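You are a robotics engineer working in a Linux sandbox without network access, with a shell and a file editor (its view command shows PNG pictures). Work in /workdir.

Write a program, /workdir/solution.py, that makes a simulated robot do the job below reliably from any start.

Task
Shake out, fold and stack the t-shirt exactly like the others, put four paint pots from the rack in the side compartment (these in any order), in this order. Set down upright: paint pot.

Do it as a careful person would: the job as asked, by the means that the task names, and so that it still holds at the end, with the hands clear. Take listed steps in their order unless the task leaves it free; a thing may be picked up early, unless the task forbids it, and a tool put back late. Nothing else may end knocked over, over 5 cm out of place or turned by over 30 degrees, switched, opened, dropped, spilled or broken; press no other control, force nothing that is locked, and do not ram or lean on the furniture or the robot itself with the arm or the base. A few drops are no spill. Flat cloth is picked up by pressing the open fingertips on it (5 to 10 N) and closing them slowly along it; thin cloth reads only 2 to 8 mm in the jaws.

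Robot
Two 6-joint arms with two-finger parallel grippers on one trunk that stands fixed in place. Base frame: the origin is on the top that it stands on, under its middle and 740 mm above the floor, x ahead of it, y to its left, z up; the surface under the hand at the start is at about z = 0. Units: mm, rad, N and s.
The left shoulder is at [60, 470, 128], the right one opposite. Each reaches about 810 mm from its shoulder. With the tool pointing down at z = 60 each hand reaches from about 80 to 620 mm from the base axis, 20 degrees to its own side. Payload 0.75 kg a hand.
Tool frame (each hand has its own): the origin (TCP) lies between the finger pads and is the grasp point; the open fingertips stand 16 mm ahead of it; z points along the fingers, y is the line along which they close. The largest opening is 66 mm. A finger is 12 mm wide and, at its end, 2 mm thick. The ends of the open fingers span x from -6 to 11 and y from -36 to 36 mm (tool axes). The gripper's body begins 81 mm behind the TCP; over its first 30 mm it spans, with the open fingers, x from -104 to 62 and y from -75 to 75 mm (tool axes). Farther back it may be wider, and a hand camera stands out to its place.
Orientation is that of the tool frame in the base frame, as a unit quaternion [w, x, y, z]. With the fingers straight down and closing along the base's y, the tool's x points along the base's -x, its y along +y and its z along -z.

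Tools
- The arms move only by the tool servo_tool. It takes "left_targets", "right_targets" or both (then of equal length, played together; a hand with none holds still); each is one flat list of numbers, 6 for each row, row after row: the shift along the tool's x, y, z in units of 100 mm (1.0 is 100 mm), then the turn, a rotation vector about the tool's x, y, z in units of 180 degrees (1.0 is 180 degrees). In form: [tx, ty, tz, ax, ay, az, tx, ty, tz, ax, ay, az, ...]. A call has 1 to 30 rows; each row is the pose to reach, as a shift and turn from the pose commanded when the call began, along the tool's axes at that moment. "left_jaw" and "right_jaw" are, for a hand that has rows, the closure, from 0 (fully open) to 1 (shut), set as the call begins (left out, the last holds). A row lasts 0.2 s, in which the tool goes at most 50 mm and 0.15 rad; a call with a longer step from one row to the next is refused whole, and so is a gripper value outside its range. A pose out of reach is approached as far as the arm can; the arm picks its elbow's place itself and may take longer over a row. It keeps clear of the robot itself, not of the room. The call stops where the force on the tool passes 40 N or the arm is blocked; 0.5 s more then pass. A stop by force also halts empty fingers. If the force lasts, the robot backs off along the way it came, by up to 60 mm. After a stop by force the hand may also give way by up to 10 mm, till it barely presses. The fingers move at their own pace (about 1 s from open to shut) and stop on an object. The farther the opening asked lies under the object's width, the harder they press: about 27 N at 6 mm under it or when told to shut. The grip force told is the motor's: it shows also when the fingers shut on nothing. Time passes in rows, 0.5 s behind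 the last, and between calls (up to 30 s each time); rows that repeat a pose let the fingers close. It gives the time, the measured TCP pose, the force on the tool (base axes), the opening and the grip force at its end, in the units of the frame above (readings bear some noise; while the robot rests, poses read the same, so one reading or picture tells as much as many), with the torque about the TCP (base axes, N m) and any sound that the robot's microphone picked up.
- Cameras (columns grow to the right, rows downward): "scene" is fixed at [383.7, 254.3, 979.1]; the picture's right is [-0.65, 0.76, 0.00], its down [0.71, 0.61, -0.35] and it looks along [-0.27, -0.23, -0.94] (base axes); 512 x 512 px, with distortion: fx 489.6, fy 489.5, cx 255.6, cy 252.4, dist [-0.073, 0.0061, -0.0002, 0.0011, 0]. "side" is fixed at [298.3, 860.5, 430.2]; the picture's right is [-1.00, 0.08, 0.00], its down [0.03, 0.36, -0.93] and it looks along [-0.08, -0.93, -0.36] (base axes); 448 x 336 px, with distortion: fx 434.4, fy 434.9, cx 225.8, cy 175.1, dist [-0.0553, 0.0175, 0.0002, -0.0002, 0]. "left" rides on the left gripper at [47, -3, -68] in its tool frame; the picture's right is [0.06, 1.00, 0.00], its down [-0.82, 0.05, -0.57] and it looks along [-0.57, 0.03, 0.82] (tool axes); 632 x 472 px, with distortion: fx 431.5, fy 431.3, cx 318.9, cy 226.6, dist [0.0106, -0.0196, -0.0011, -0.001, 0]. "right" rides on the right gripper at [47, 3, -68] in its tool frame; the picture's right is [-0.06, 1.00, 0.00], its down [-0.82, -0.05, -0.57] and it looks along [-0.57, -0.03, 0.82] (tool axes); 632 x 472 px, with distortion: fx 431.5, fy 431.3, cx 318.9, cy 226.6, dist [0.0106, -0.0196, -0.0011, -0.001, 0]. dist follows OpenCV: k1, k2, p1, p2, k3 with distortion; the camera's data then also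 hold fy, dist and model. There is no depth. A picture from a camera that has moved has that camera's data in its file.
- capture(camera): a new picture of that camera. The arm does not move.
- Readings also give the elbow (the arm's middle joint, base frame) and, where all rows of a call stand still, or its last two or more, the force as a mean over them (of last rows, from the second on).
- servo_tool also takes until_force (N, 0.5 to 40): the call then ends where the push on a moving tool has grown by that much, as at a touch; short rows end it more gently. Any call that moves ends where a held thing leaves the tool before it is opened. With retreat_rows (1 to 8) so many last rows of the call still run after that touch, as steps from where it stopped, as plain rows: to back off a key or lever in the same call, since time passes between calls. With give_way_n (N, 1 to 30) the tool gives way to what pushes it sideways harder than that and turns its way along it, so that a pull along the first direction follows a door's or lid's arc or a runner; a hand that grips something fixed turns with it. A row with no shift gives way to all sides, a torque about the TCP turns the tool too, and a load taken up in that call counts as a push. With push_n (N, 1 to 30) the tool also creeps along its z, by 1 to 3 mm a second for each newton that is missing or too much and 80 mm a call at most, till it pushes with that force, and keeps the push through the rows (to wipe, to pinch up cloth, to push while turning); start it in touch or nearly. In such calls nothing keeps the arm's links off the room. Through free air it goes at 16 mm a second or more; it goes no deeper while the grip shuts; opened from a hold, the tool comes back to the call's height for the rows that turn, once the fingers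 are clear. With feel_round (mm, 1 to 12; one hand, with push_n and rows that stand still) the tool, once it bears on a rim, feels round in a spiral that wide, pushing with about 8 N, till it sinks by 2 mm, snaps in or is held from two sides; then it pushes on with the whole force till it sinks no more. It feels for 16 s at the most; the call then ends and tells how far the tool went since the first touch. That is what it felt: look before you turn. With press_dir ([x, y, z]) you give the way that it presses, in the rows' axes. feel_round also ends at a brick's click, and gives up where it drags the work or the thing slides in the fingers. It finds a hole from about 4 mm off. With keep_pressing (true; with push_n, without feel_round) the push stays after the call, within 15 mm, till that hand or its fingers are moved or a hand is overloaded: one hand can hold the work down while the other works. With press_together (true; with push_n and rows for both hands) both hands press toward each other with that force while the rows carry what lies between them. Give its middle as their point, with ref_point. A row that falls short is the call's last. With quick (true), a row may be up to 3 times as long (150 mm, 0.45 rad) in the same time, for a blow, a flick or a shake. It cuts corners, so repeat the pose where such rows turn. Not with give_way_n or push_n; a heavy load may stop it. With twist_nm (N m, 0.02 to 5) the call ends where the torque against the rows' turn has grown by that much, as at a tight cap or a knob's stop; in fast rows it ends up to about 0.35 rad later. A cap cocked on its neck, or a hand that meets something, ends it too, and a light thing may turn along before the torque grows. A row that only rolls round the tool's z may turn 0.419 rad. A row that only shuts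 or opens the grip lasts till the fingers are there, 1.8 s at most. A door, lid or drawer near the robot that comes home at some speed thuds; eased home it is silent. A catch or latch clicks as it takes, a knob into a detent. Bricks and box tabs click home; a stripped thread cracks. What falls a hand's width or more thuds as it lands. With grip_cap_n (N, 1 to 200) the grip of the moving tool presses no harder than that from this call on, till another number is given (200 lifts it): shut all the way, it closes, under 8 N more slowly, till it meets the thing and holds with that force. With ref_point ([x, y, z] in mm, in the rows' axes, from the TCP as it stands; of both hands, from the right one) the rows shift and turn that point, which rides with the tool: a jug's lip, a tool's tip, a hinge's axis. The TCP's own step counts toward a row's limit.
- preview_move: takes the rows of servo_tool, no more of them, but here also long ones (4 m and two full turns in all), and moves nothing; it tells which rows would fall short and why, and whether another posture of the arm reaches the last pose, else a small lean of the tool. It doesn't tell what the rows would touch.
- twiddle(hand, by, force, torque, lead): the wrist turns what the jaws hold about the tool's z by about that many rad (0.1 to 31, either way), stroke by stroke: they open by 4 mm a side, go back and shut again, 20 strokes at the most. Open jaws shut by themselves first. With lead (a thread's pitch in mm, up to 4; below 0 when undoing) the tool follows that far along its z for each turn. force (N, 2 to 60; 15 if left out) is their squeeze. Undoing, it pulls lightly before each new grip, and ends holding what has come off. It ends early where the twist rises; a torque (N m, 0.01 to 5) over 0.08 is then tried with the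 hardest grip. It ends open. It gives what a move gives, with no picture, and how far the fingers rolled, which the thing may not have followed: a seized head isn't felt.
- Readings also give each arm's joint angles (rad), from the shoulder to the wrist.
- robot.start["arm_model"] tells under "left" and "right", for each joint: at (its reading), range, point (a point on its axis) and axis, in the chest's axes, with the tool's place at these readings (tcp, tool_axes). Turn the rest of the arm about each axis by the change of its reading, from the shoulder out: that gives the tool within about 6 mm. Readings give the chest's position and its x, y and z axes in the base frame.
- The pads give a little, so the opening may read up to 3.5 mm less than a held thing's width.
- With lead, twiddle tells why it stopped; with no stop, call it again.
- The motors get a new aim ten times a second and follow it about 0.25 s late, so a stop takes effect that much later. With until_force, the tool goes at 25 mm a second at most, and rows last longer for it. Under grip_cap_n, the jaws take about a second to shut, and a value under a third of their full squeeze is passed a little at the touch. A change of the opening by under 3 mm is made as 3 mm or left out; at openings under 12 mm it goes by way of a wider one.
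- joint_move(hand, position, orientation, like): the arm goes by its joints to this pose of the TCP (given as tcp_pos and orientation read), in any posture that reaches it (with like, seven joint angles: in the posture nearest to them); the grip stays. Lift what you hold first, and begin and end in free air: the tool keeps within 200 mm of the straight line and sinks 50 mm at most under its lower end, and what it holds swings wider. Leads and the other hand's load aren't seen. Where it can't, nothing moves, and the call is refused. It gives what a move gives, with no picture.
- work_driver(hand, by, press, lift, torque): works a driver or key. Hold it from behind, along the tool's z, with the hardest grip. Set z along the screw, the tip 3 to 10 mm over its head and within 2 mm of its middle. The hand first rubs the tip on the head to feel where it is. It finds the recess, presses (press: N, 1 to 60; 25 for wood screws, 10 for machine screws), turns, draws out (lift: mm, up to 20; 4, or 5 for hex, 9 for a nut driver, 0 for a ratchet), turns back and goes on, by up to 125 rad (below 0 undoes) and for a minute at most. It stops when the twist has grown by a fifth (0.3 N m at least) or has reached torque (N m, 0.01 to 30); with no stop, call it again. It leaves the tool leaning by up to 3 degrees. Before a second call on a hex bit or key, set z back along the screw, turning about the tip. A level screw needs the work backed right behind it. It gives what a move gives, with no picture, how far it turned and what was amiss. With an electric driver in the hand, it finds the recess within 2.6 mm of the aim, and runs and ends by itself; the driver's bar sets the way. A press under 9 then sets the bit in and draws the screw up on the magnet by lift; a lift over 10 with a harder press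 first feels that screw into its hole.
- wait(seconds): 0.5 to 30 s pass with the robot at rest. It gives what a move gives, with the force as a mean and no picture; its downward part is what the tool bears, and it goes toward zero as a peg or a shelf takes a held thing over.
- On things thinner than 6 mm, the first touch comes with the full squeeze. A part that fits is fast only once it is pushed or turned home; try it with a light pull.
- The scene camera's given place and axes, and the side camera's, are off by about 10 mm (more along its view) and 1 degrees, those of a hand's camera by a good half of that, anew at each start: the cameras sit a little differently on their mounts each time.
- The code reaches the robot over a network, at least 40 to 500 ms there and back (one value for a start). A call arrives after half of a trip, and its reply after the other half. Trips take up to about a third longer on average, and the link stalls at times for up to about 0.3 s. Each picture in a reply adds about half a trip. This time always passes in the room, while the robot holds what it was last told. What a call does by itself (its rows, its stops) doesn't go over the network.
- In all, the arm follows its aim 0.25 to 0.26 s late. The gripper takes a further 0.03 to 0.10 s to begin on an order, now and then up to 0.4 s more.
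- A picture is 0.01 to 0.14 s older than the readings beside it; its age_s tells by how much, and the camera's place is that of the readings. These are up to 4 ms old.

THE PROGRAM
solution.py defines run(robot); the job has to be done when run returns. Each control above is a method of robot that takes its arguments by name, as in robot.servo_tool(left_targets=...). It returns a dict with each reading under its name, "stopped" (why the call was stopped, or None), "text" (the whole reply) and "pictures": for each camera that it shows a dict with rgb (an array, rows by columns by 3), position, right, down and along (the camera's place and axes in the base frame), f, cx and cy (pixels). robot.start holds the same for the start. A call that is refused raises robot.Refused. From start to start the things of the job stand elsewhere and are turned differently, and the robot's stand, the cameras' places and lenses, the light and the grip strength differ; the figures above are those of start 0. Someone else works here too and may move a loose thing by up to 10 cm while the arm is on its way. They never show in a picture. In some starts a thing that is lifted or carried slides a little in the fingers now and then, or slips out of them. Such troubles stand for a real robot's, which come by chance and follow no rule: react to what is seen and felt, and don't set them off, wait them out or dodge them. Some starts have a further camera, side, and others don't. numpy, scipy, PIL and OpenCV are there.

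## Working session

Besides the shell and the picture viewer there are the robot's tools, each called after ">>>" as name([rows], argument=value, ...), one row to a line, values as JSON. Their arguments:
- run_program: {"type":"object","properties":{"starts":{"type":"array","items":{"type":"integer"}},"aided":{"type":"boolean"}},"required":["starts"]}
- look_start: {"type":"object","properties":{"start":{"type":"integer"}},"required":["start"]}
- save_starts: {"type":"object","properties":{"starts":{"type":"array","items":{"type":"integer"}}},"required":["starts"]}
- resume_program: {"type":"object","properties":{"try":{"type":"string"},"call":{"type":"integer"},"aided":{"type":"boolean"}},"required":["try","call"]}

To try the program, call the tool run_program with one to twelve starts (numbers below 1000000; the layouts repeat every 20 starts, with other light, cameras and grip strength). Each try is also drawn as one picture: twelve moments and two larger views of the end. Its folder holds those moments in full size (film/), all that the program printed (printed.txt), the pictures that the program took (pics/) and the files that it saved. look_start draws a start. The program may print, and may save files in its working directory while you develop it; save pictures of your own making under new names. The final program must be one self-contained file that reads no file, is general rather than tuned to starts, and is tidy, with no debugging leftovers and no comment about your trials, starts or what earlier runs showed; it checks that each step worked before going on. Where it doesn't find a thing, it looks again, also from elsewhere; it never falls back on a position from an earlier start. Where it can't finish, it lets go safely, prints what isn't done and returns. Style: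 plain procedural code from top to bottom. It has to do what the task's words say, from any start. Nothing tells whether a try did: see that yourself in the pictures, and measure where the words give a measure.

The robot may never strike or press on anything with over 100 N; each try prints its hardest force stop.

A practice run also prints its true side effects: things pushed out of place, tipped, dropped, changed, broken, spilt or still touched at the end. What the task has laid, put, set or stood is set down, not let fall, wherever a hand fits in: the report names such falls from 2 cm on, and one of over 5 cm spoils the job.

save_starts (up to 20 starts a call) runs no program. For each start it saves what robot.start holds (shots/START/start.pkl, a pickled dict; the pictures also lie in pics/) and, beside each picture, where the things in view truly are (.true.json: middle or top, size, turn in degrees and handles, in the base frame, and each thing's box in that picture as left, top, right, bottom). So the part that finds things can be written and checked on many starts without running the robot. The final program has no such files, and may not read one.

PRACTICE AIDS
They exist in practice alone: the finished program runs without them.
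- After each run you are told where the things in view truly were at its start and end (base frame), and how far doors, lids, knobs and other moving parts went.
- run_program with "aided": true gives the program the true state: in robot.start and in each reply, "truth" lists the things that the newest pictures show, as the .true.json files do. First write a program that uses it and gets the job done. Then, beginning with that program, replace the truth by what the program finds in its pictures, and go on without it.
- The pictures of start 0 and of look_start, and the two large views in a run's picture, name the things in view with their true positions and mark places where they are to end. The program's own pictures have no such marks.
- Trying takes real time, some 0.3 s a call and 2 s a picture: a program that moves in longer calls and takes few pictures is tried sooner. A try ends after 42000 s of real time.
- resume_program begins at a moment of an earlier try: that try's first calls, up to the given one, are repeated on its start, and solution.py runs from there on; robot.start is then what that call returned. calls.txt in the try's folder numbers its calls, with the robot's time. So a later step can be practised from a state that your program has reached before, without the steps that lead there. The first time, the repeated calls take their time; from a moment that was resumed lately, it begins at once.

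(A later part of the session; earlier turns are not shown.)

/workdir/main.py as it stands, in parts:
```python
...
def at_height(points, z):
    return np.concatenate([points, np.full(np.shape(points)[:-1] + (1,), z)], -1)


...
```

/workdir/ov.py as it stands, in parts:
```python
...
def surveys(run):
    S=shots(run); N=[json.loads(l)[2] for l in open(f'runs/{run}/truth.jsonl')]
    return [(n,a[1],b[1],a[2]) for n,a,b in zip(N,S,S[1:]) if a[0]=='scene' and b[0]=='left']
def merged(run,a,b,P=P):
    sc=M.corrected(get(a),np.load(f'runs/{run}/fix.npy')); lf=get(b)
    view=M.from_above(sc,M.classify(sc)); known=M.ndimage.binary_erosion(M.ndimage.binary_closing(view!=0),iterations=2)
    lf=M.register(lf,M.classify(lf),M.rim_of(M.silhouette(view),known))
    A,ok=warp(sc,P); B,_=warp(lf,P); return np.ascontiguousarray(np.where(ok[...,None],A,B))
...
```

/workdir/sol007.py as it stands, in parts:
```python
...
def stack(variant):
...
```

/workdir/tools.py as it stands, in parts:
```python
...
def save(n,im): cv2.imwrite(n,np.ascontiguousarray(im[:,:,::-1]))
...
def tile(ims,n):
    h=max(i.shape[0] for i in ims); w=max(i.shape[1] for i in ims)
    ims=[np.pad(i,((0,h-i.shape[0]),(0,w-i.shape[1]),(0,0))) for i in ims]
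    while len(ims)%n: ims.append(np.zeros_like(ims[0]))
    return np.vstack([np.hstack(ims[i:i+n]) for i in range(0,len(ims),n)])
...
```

View /workdir/v/a.png

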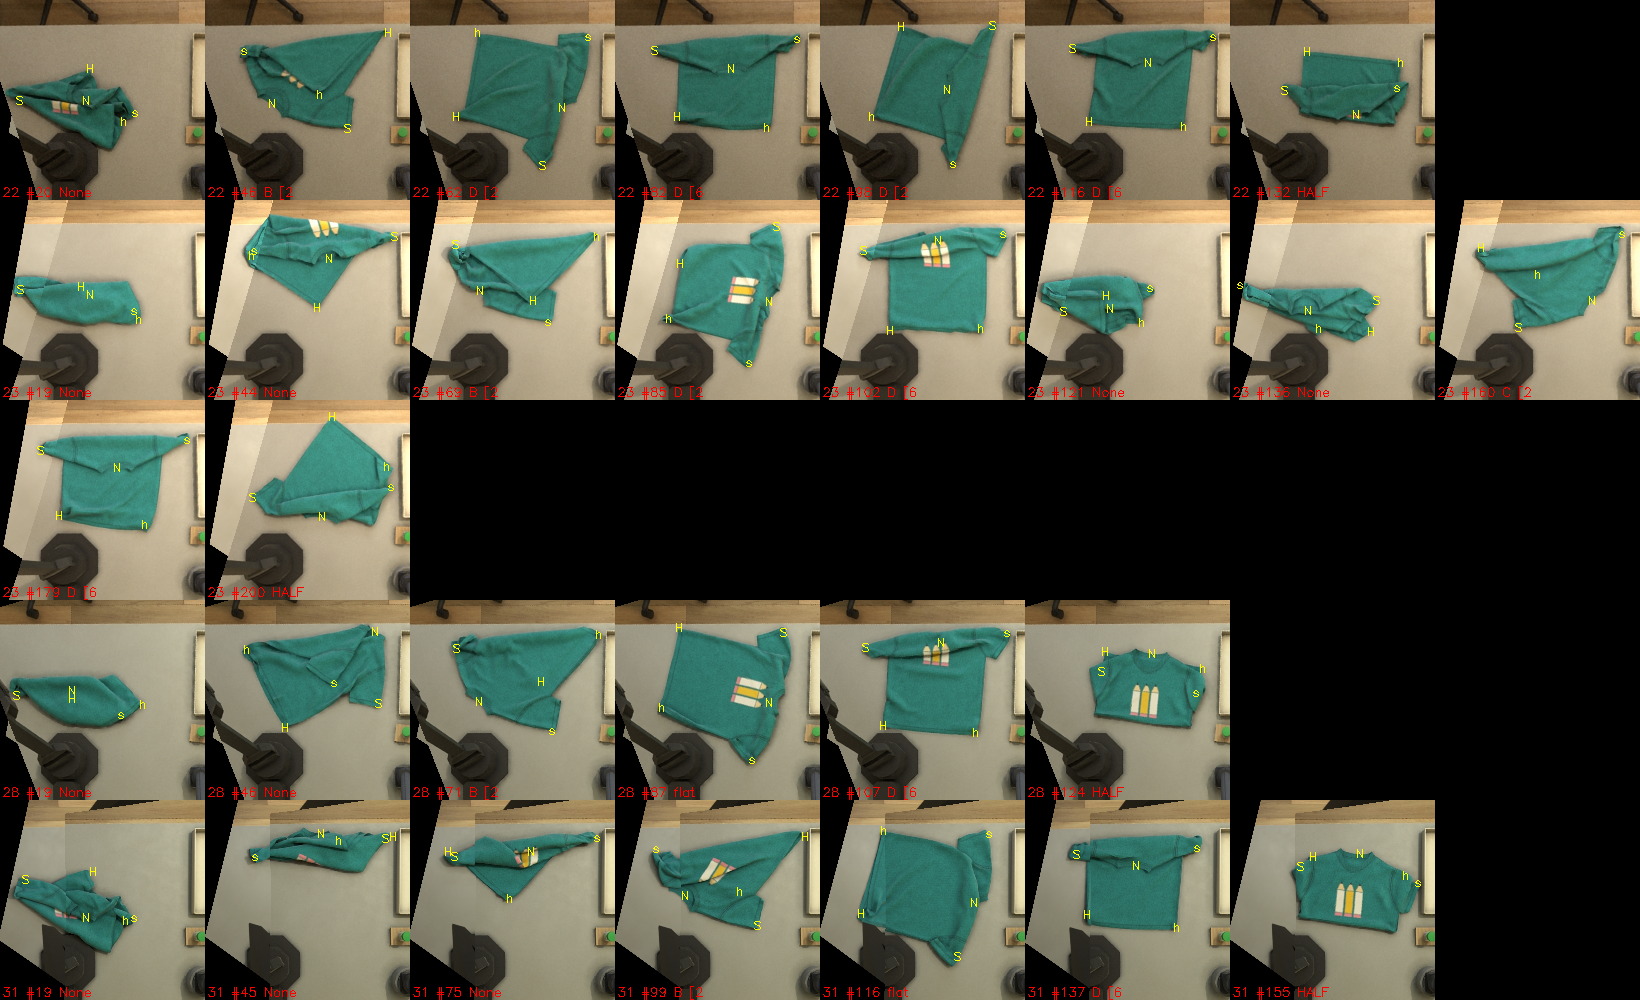

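```bash
cd /workdir && cat data.py tools.py | head -70; cat t15.py; python pst.py 032 | tail -40
```

```text
import json,glob,os,numpy as np,tools
def arr(c):
    for k in('position','right','down','along'): c[k]=np.array(c[k],float)
    return c
def shots(run):
    """[(camera, picture, truth)] in order of capture"""
    fs=[f for f in sorted(glob.glob(f'/workdir/runs/{run}/pics/*.png'))]
    T=[json.loads(l) for l in open(f'/workdir/runs/{run}/truth.jsonl')]
    fs=fs[len(fs)-len(T):]
    return [(t[0],f[:-4],t[1]) for f,t in zip(fs,T)]
def get(f): return arr(tools.load(f))
def pairs(run):
    S=shots(run); return [(a[1],b[1],a[2]) for a,b in zip(S,S[1:]) if a[0]=='scene' and b[0]=='left' and abs(json.load(open(b[1]+'.json'))['position'][1]-690)<60]
def tee(T): 
    t=[x for x in T or [] if 'own_corners' in x]; return t[0] if t else None
import numpy as np, cv2, pickle, json
def project(c,P):
    P=np.asarray(P,float)-np.asarray(c['position'])
    z=P@np.asarray(c['along']); x=P@np.asarray(c['right'])/z; y=P@np.asarray(c['down'])/z
    k1,k2,p1,p2,k3=c['dist']; r2=x*x+y*y; g=1+k1*r2+k2*r2*r2+k3*r2**3
    xd=x*g+2*p1*x*y+p2*(r2+2*x*x); yd=y*g+p1*(r2+2*y*y)+2*p2*x*y
    return np.stack([c['f']*xd+c['cx'],c['fy']*yd+c['cy']],-1)
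def top(c,z=0,x0=-350,x1=700,y0=-700,y1=1100,mm=2.,grid=True):
    # picture: x up, y left
    xs=np.arange(x1,x0,-mm); ys=np.arange(y1,y0,-mm)
    X,Y=np.meshgrid(xs,ys,indexing='ij')
    uv=project(c,np.stack([X,Y,np.full_like(X,z)],-1)).astype(np.float32)
    im=cv2.remap(c['rgb'],uv[...,0],uv[...,1],cv2.INTER_CUBIC)
    if grid:
        for x in range(-300,700,100):
            for y in range(-700,1100,100):
                p=(int((y1-y)/mm),int((x1-x)/mm)); cv2.circle(im,p,1,(255,0,0),-1)
                if y==int(np.floor((y1-1)/100)*100): cv2.putText(im,str(x),p,0,.35,(255,255,0),1)
                if x==int(np.floor((x1-1)/100)*100): cv2.putText(im,str(y),p,0,.35,(255,255,0),1)
    return im
def save(n,im): cv2.imwrite(n,np.ascontiguousarray(im[:,:,::-1]))
def start(s): return pickle.load(open(f'/workdir/shots/{s}/start.pkl','rb'))
def tile(ims,n):
    h=max(i.shape[0] for i in ims); w=max(i.shape[1] for i in ims)
    ims=[np.pad(i,((0,h-i.shape[0]),(0,w-i.shape[1]),(0,0))) for i in ims]
    while len(ims)%n: ims.append(np.zeros_like(ims[0]))
    return np.vstack([np.hstack(ims[i:i+n]) for i in range(0,len(ims),n)])
def load(path):
    c=json.load(open(path+'.json')); c['rgb']=cv2.imread(path+'.png')[:,:,::-1].copy(); return c
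import glob
def pics(run,cam=''):
    return [load(f[:-4]) for f in sorted(glob.glob(f'/workdir/runs/{run}/pics/*{cam}.png'))]
import sys,numpy as np,main as M,json; from data import *; from ov import surveys
from multiprocessing import Pool
def one(run):
    out=[]
    for n,a,b,T in surveys(run)[1:]:
        sc=M.corrected(get(a),np.load(f'runs/{run}/fix.npy')); mask,known,up=M.combine(sc,get(b))
        y=M.from_above(sc,M.colour_mask(sc,'yellow')*1.)>.5
        s=f'{run} #{n} area {M.area(mask):.0f} print {M.state["print"]} yellow {M.area(y&mask)}'
        if M.area(mask)>80000:
            f={k:M.match(mask,known,p) for k,p in M.SHAPES.items()}; nm=max(f,key=lambda k:f[k][0]); fr=f[nm][1]
            s+=' '+str([round(v[0],2) for v in f.values()])+f' {np.round(fr)} flat {np.round(f["flat"][1])}'
            if nm in('flat','by the sleeves') and abs(M.wrap(fr[2]-180))<30:
                try:
                    q=M.squared(mask,fr); e=M.extent(mask,q,0,np.arange(-260,-19,30)); h=M.extent(mask,q,1,np.arange(-150,151,50))[:,1]
                    s+=f'\n      D {np.round(q)} lo {np.int32(e[:,0])} hi {np.int32(e[:,1])} hem {np.int32(h)}'
                except M.Setback as x: s+=str(x)
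        out.append(s)
    return '\n'.join(out)
if __name__=='__main__':
    with Pool(2) as p: print('\n'.join(p.map(one,[f'{sys.argv[1]}_start{s}' for s in sys.argv[2:]])))
032 20 F r=711 dz=-1 push=5.8 Fz=9 after=8 shift=2 w=2.5
032 20 F r=695 dz=-0 push=5.5 Fz=8 after=6 shift=0 w=2.5
032 21 F r=715 dz=-4 push=4.6 Fz=4 after=4 shift=1 w=3.1
032 21 F r=704 dz=-5 push=5.1 Fz=7 after=6 shift=7 w=4.1
032 22 F r=701 dz=-2 push=6.2 Fz=6 after=6 shift=2 w=3.6
032 23 F r=695 dz=3 push=5.4 Fz=8 after=6 shift=9 w=1.7
032 23 F r=710 dz=4 push=4.3 Fz=7 after=6 shift=8 w=0.5
032 23 F r=712 dz=4 push=5.9 Fz=8 after=8 shift=2 w=4.5
032 24 F r=740 dz=4 push=4.7 Fz=6 after=5 shift=5 w=3.4
032 25 F r=740 dz=-3 push=4.5 Fz=7 after=5 shift=7 w=2.3
032 25 F r=729 dz=-3 push=4.9 Fz=6 after=6 shift=7 w=3.0
032 26 F r=694 dz=-1 push=4.4 Fz=3 after=1 shift=0 w=1.5
032 27 F r=703 dz=-6 push=5.1 Fz=8 after=8 shift=7 w=2.4
032 27 F r=726 dz=-7 push=4.8 Fz=6 after=5 shift=2 w=2.4
032 28 F r=693 dz=-4 push=4.2 Fz=6 after=7 shift=4 w=1.8
032 30 F r=746 dz=-1 push=4.0 Fz=5 after=5 shift=1 w=2.5
032 30 F r=741 dz=-0 push=5.3 Fz=6 after=5 shift=1 w=1.9
032 31 F r=726 dz=-9 push=7.0 Fz=9 after=6 shift=2 w=5.0
032 22 P r=695 dz=2 push=6.1 Fz=9 after=9 shift=2 w=0.0
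032 22 P r=693 dz=1 push=4.4 Fz=5 after=5 shift=6 w=4.2
032 28 P r=687 dz=-4 push=5.9 Fz=9 after=6 shift=1 w=1.8
032 31 P r=683 dz=-8 push=4.3 Fz=7 after=5 shift=4 w=3.2
left 133 w hist [ 8  3 17 69 36  0]
  push 0 5 14 weak 3 miss 2
  push 5 6.5 35 weak 2 miss 0
  push 6.5 8 21 weak 1 miss 1
  push 8 30 63 weak 5 miss 5
right 92 w hist [ 0  2 11 61 18  0]
  push 0 5 37 weak 1 miss 0
  push 5 6.5 41 weak 1 miss 0
  push 6.5 8 12 weak 0 miss 0
  push 8 30 2 weak 0 miss 0
```

```bash
cd /workdir && cp -r parts parts_032 && cat > t19.py <<'E'
import sys,numpy as np,cv2,main as M; from data import *; import ov; from tools import tile,save
ims=[]
MM=1.3; X,Y=np.meshgrid(620-MM*np.arange(400),580-MM*np.arange(410),indexing='ij'); P=M.at_height(np.stack([X,Y],-1),4.)
px=lambda p:(int((580-p[1])/MM),int((620-p[0])/MM))
for run,N in [('032_start23',102),('032_start26',106),('032_start28',107),('032_start27',485),('032_start28',87),('032_start28',124),('032_start31',155),('032_start23',85)]:
    n,a,b,T=[s for s in ov.surveys(run) if s[0]==N][0]
    im=ov.merged(run,a,b,P); t=tee(T)
    for k,p in zip('HhsSN',t['own_corners']+[t['neck']]): cv2.circle(im,px(p),3,(255,255,0),1)
    for x in range(200,600,50): cv2.line(im,(0,px((x,0))[1]),(8,px((x,0))[1]),(255,0,0))
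    ims.append(im)
save('v/a.png',tile(ims,4))
E
python t19.py
```

```text
Traceback (most recent call last):
  File "/workdir/t19.py", line 6, in <module>
    n,a,b,T=[s for s in ov.surveys(run) if s[0]==N][0]
            ~~~~~~~~~~~~~~~~~~~~~~~~~~~~~~~~~~~~~~~^^^
IndexError: list index out of range
```

View /workdir/v/a.png

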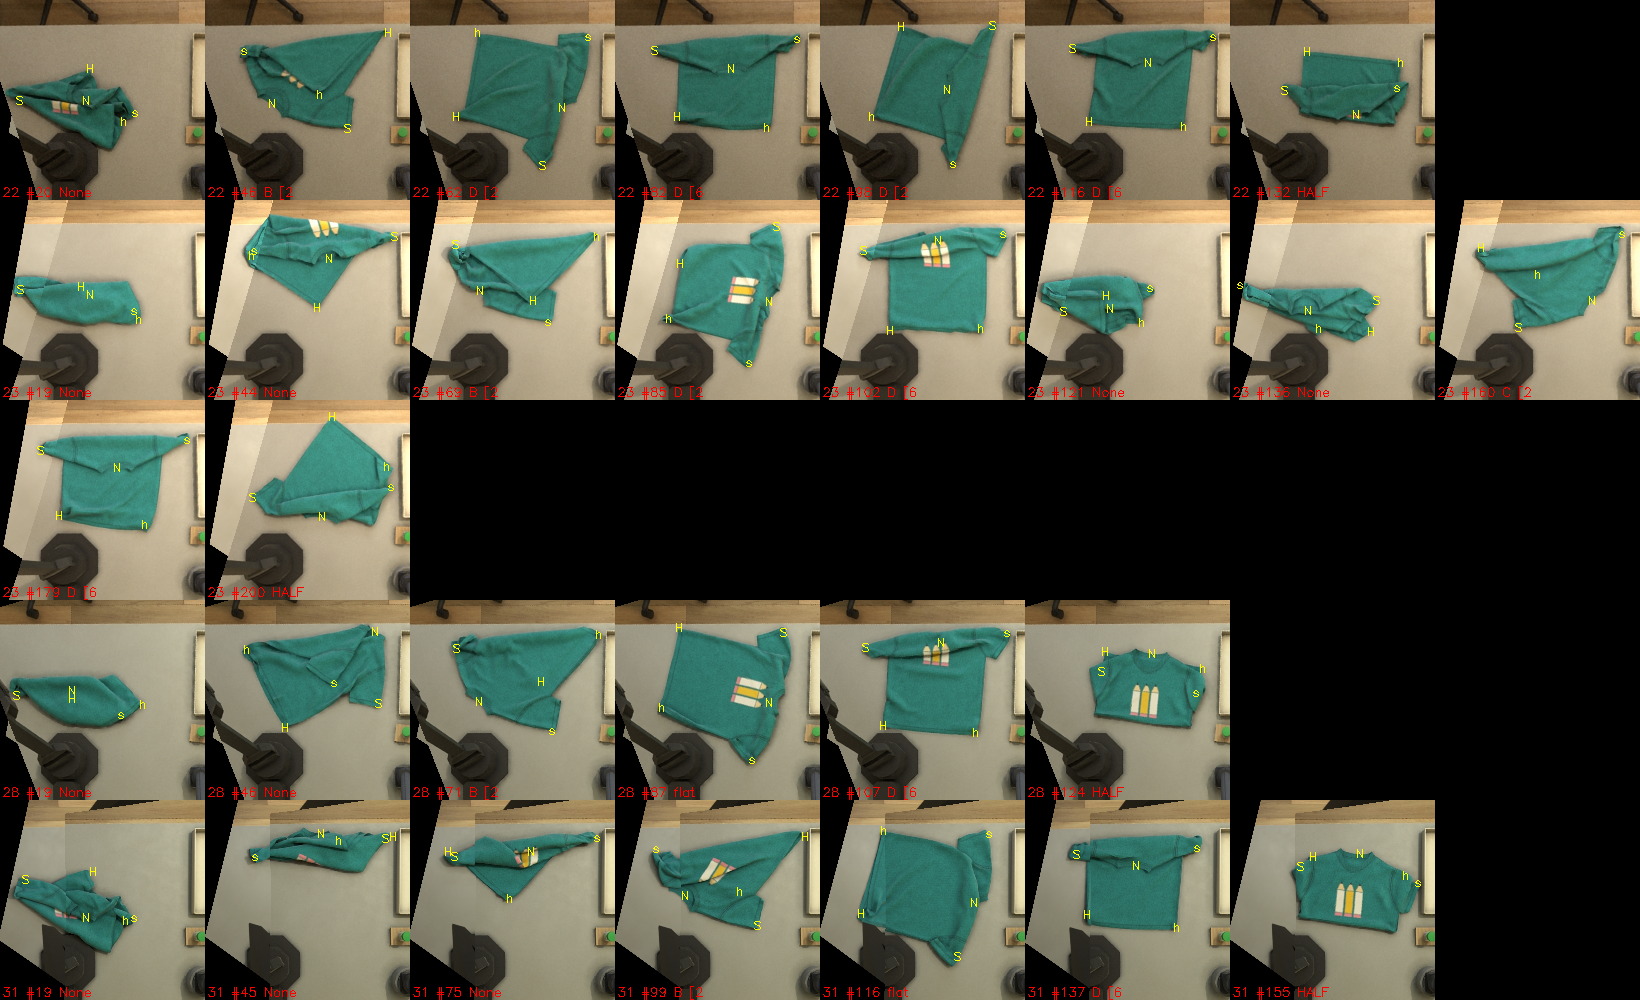

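```bash
cd /workdir && sed -i 's/\[s for s in ov.surveys(run) if s\[0\]==N\]\[0\]/min(ov.surveys(run),key=lambda s:abs(s[0]-N)); print(run,n)/' t19.py && python t19.py
```

```text
032_start23 102
032_start26 106
032_start28 107
032_start27 483
032_start28 87
032_start28 124
032_start31 155
032_start23 85
```

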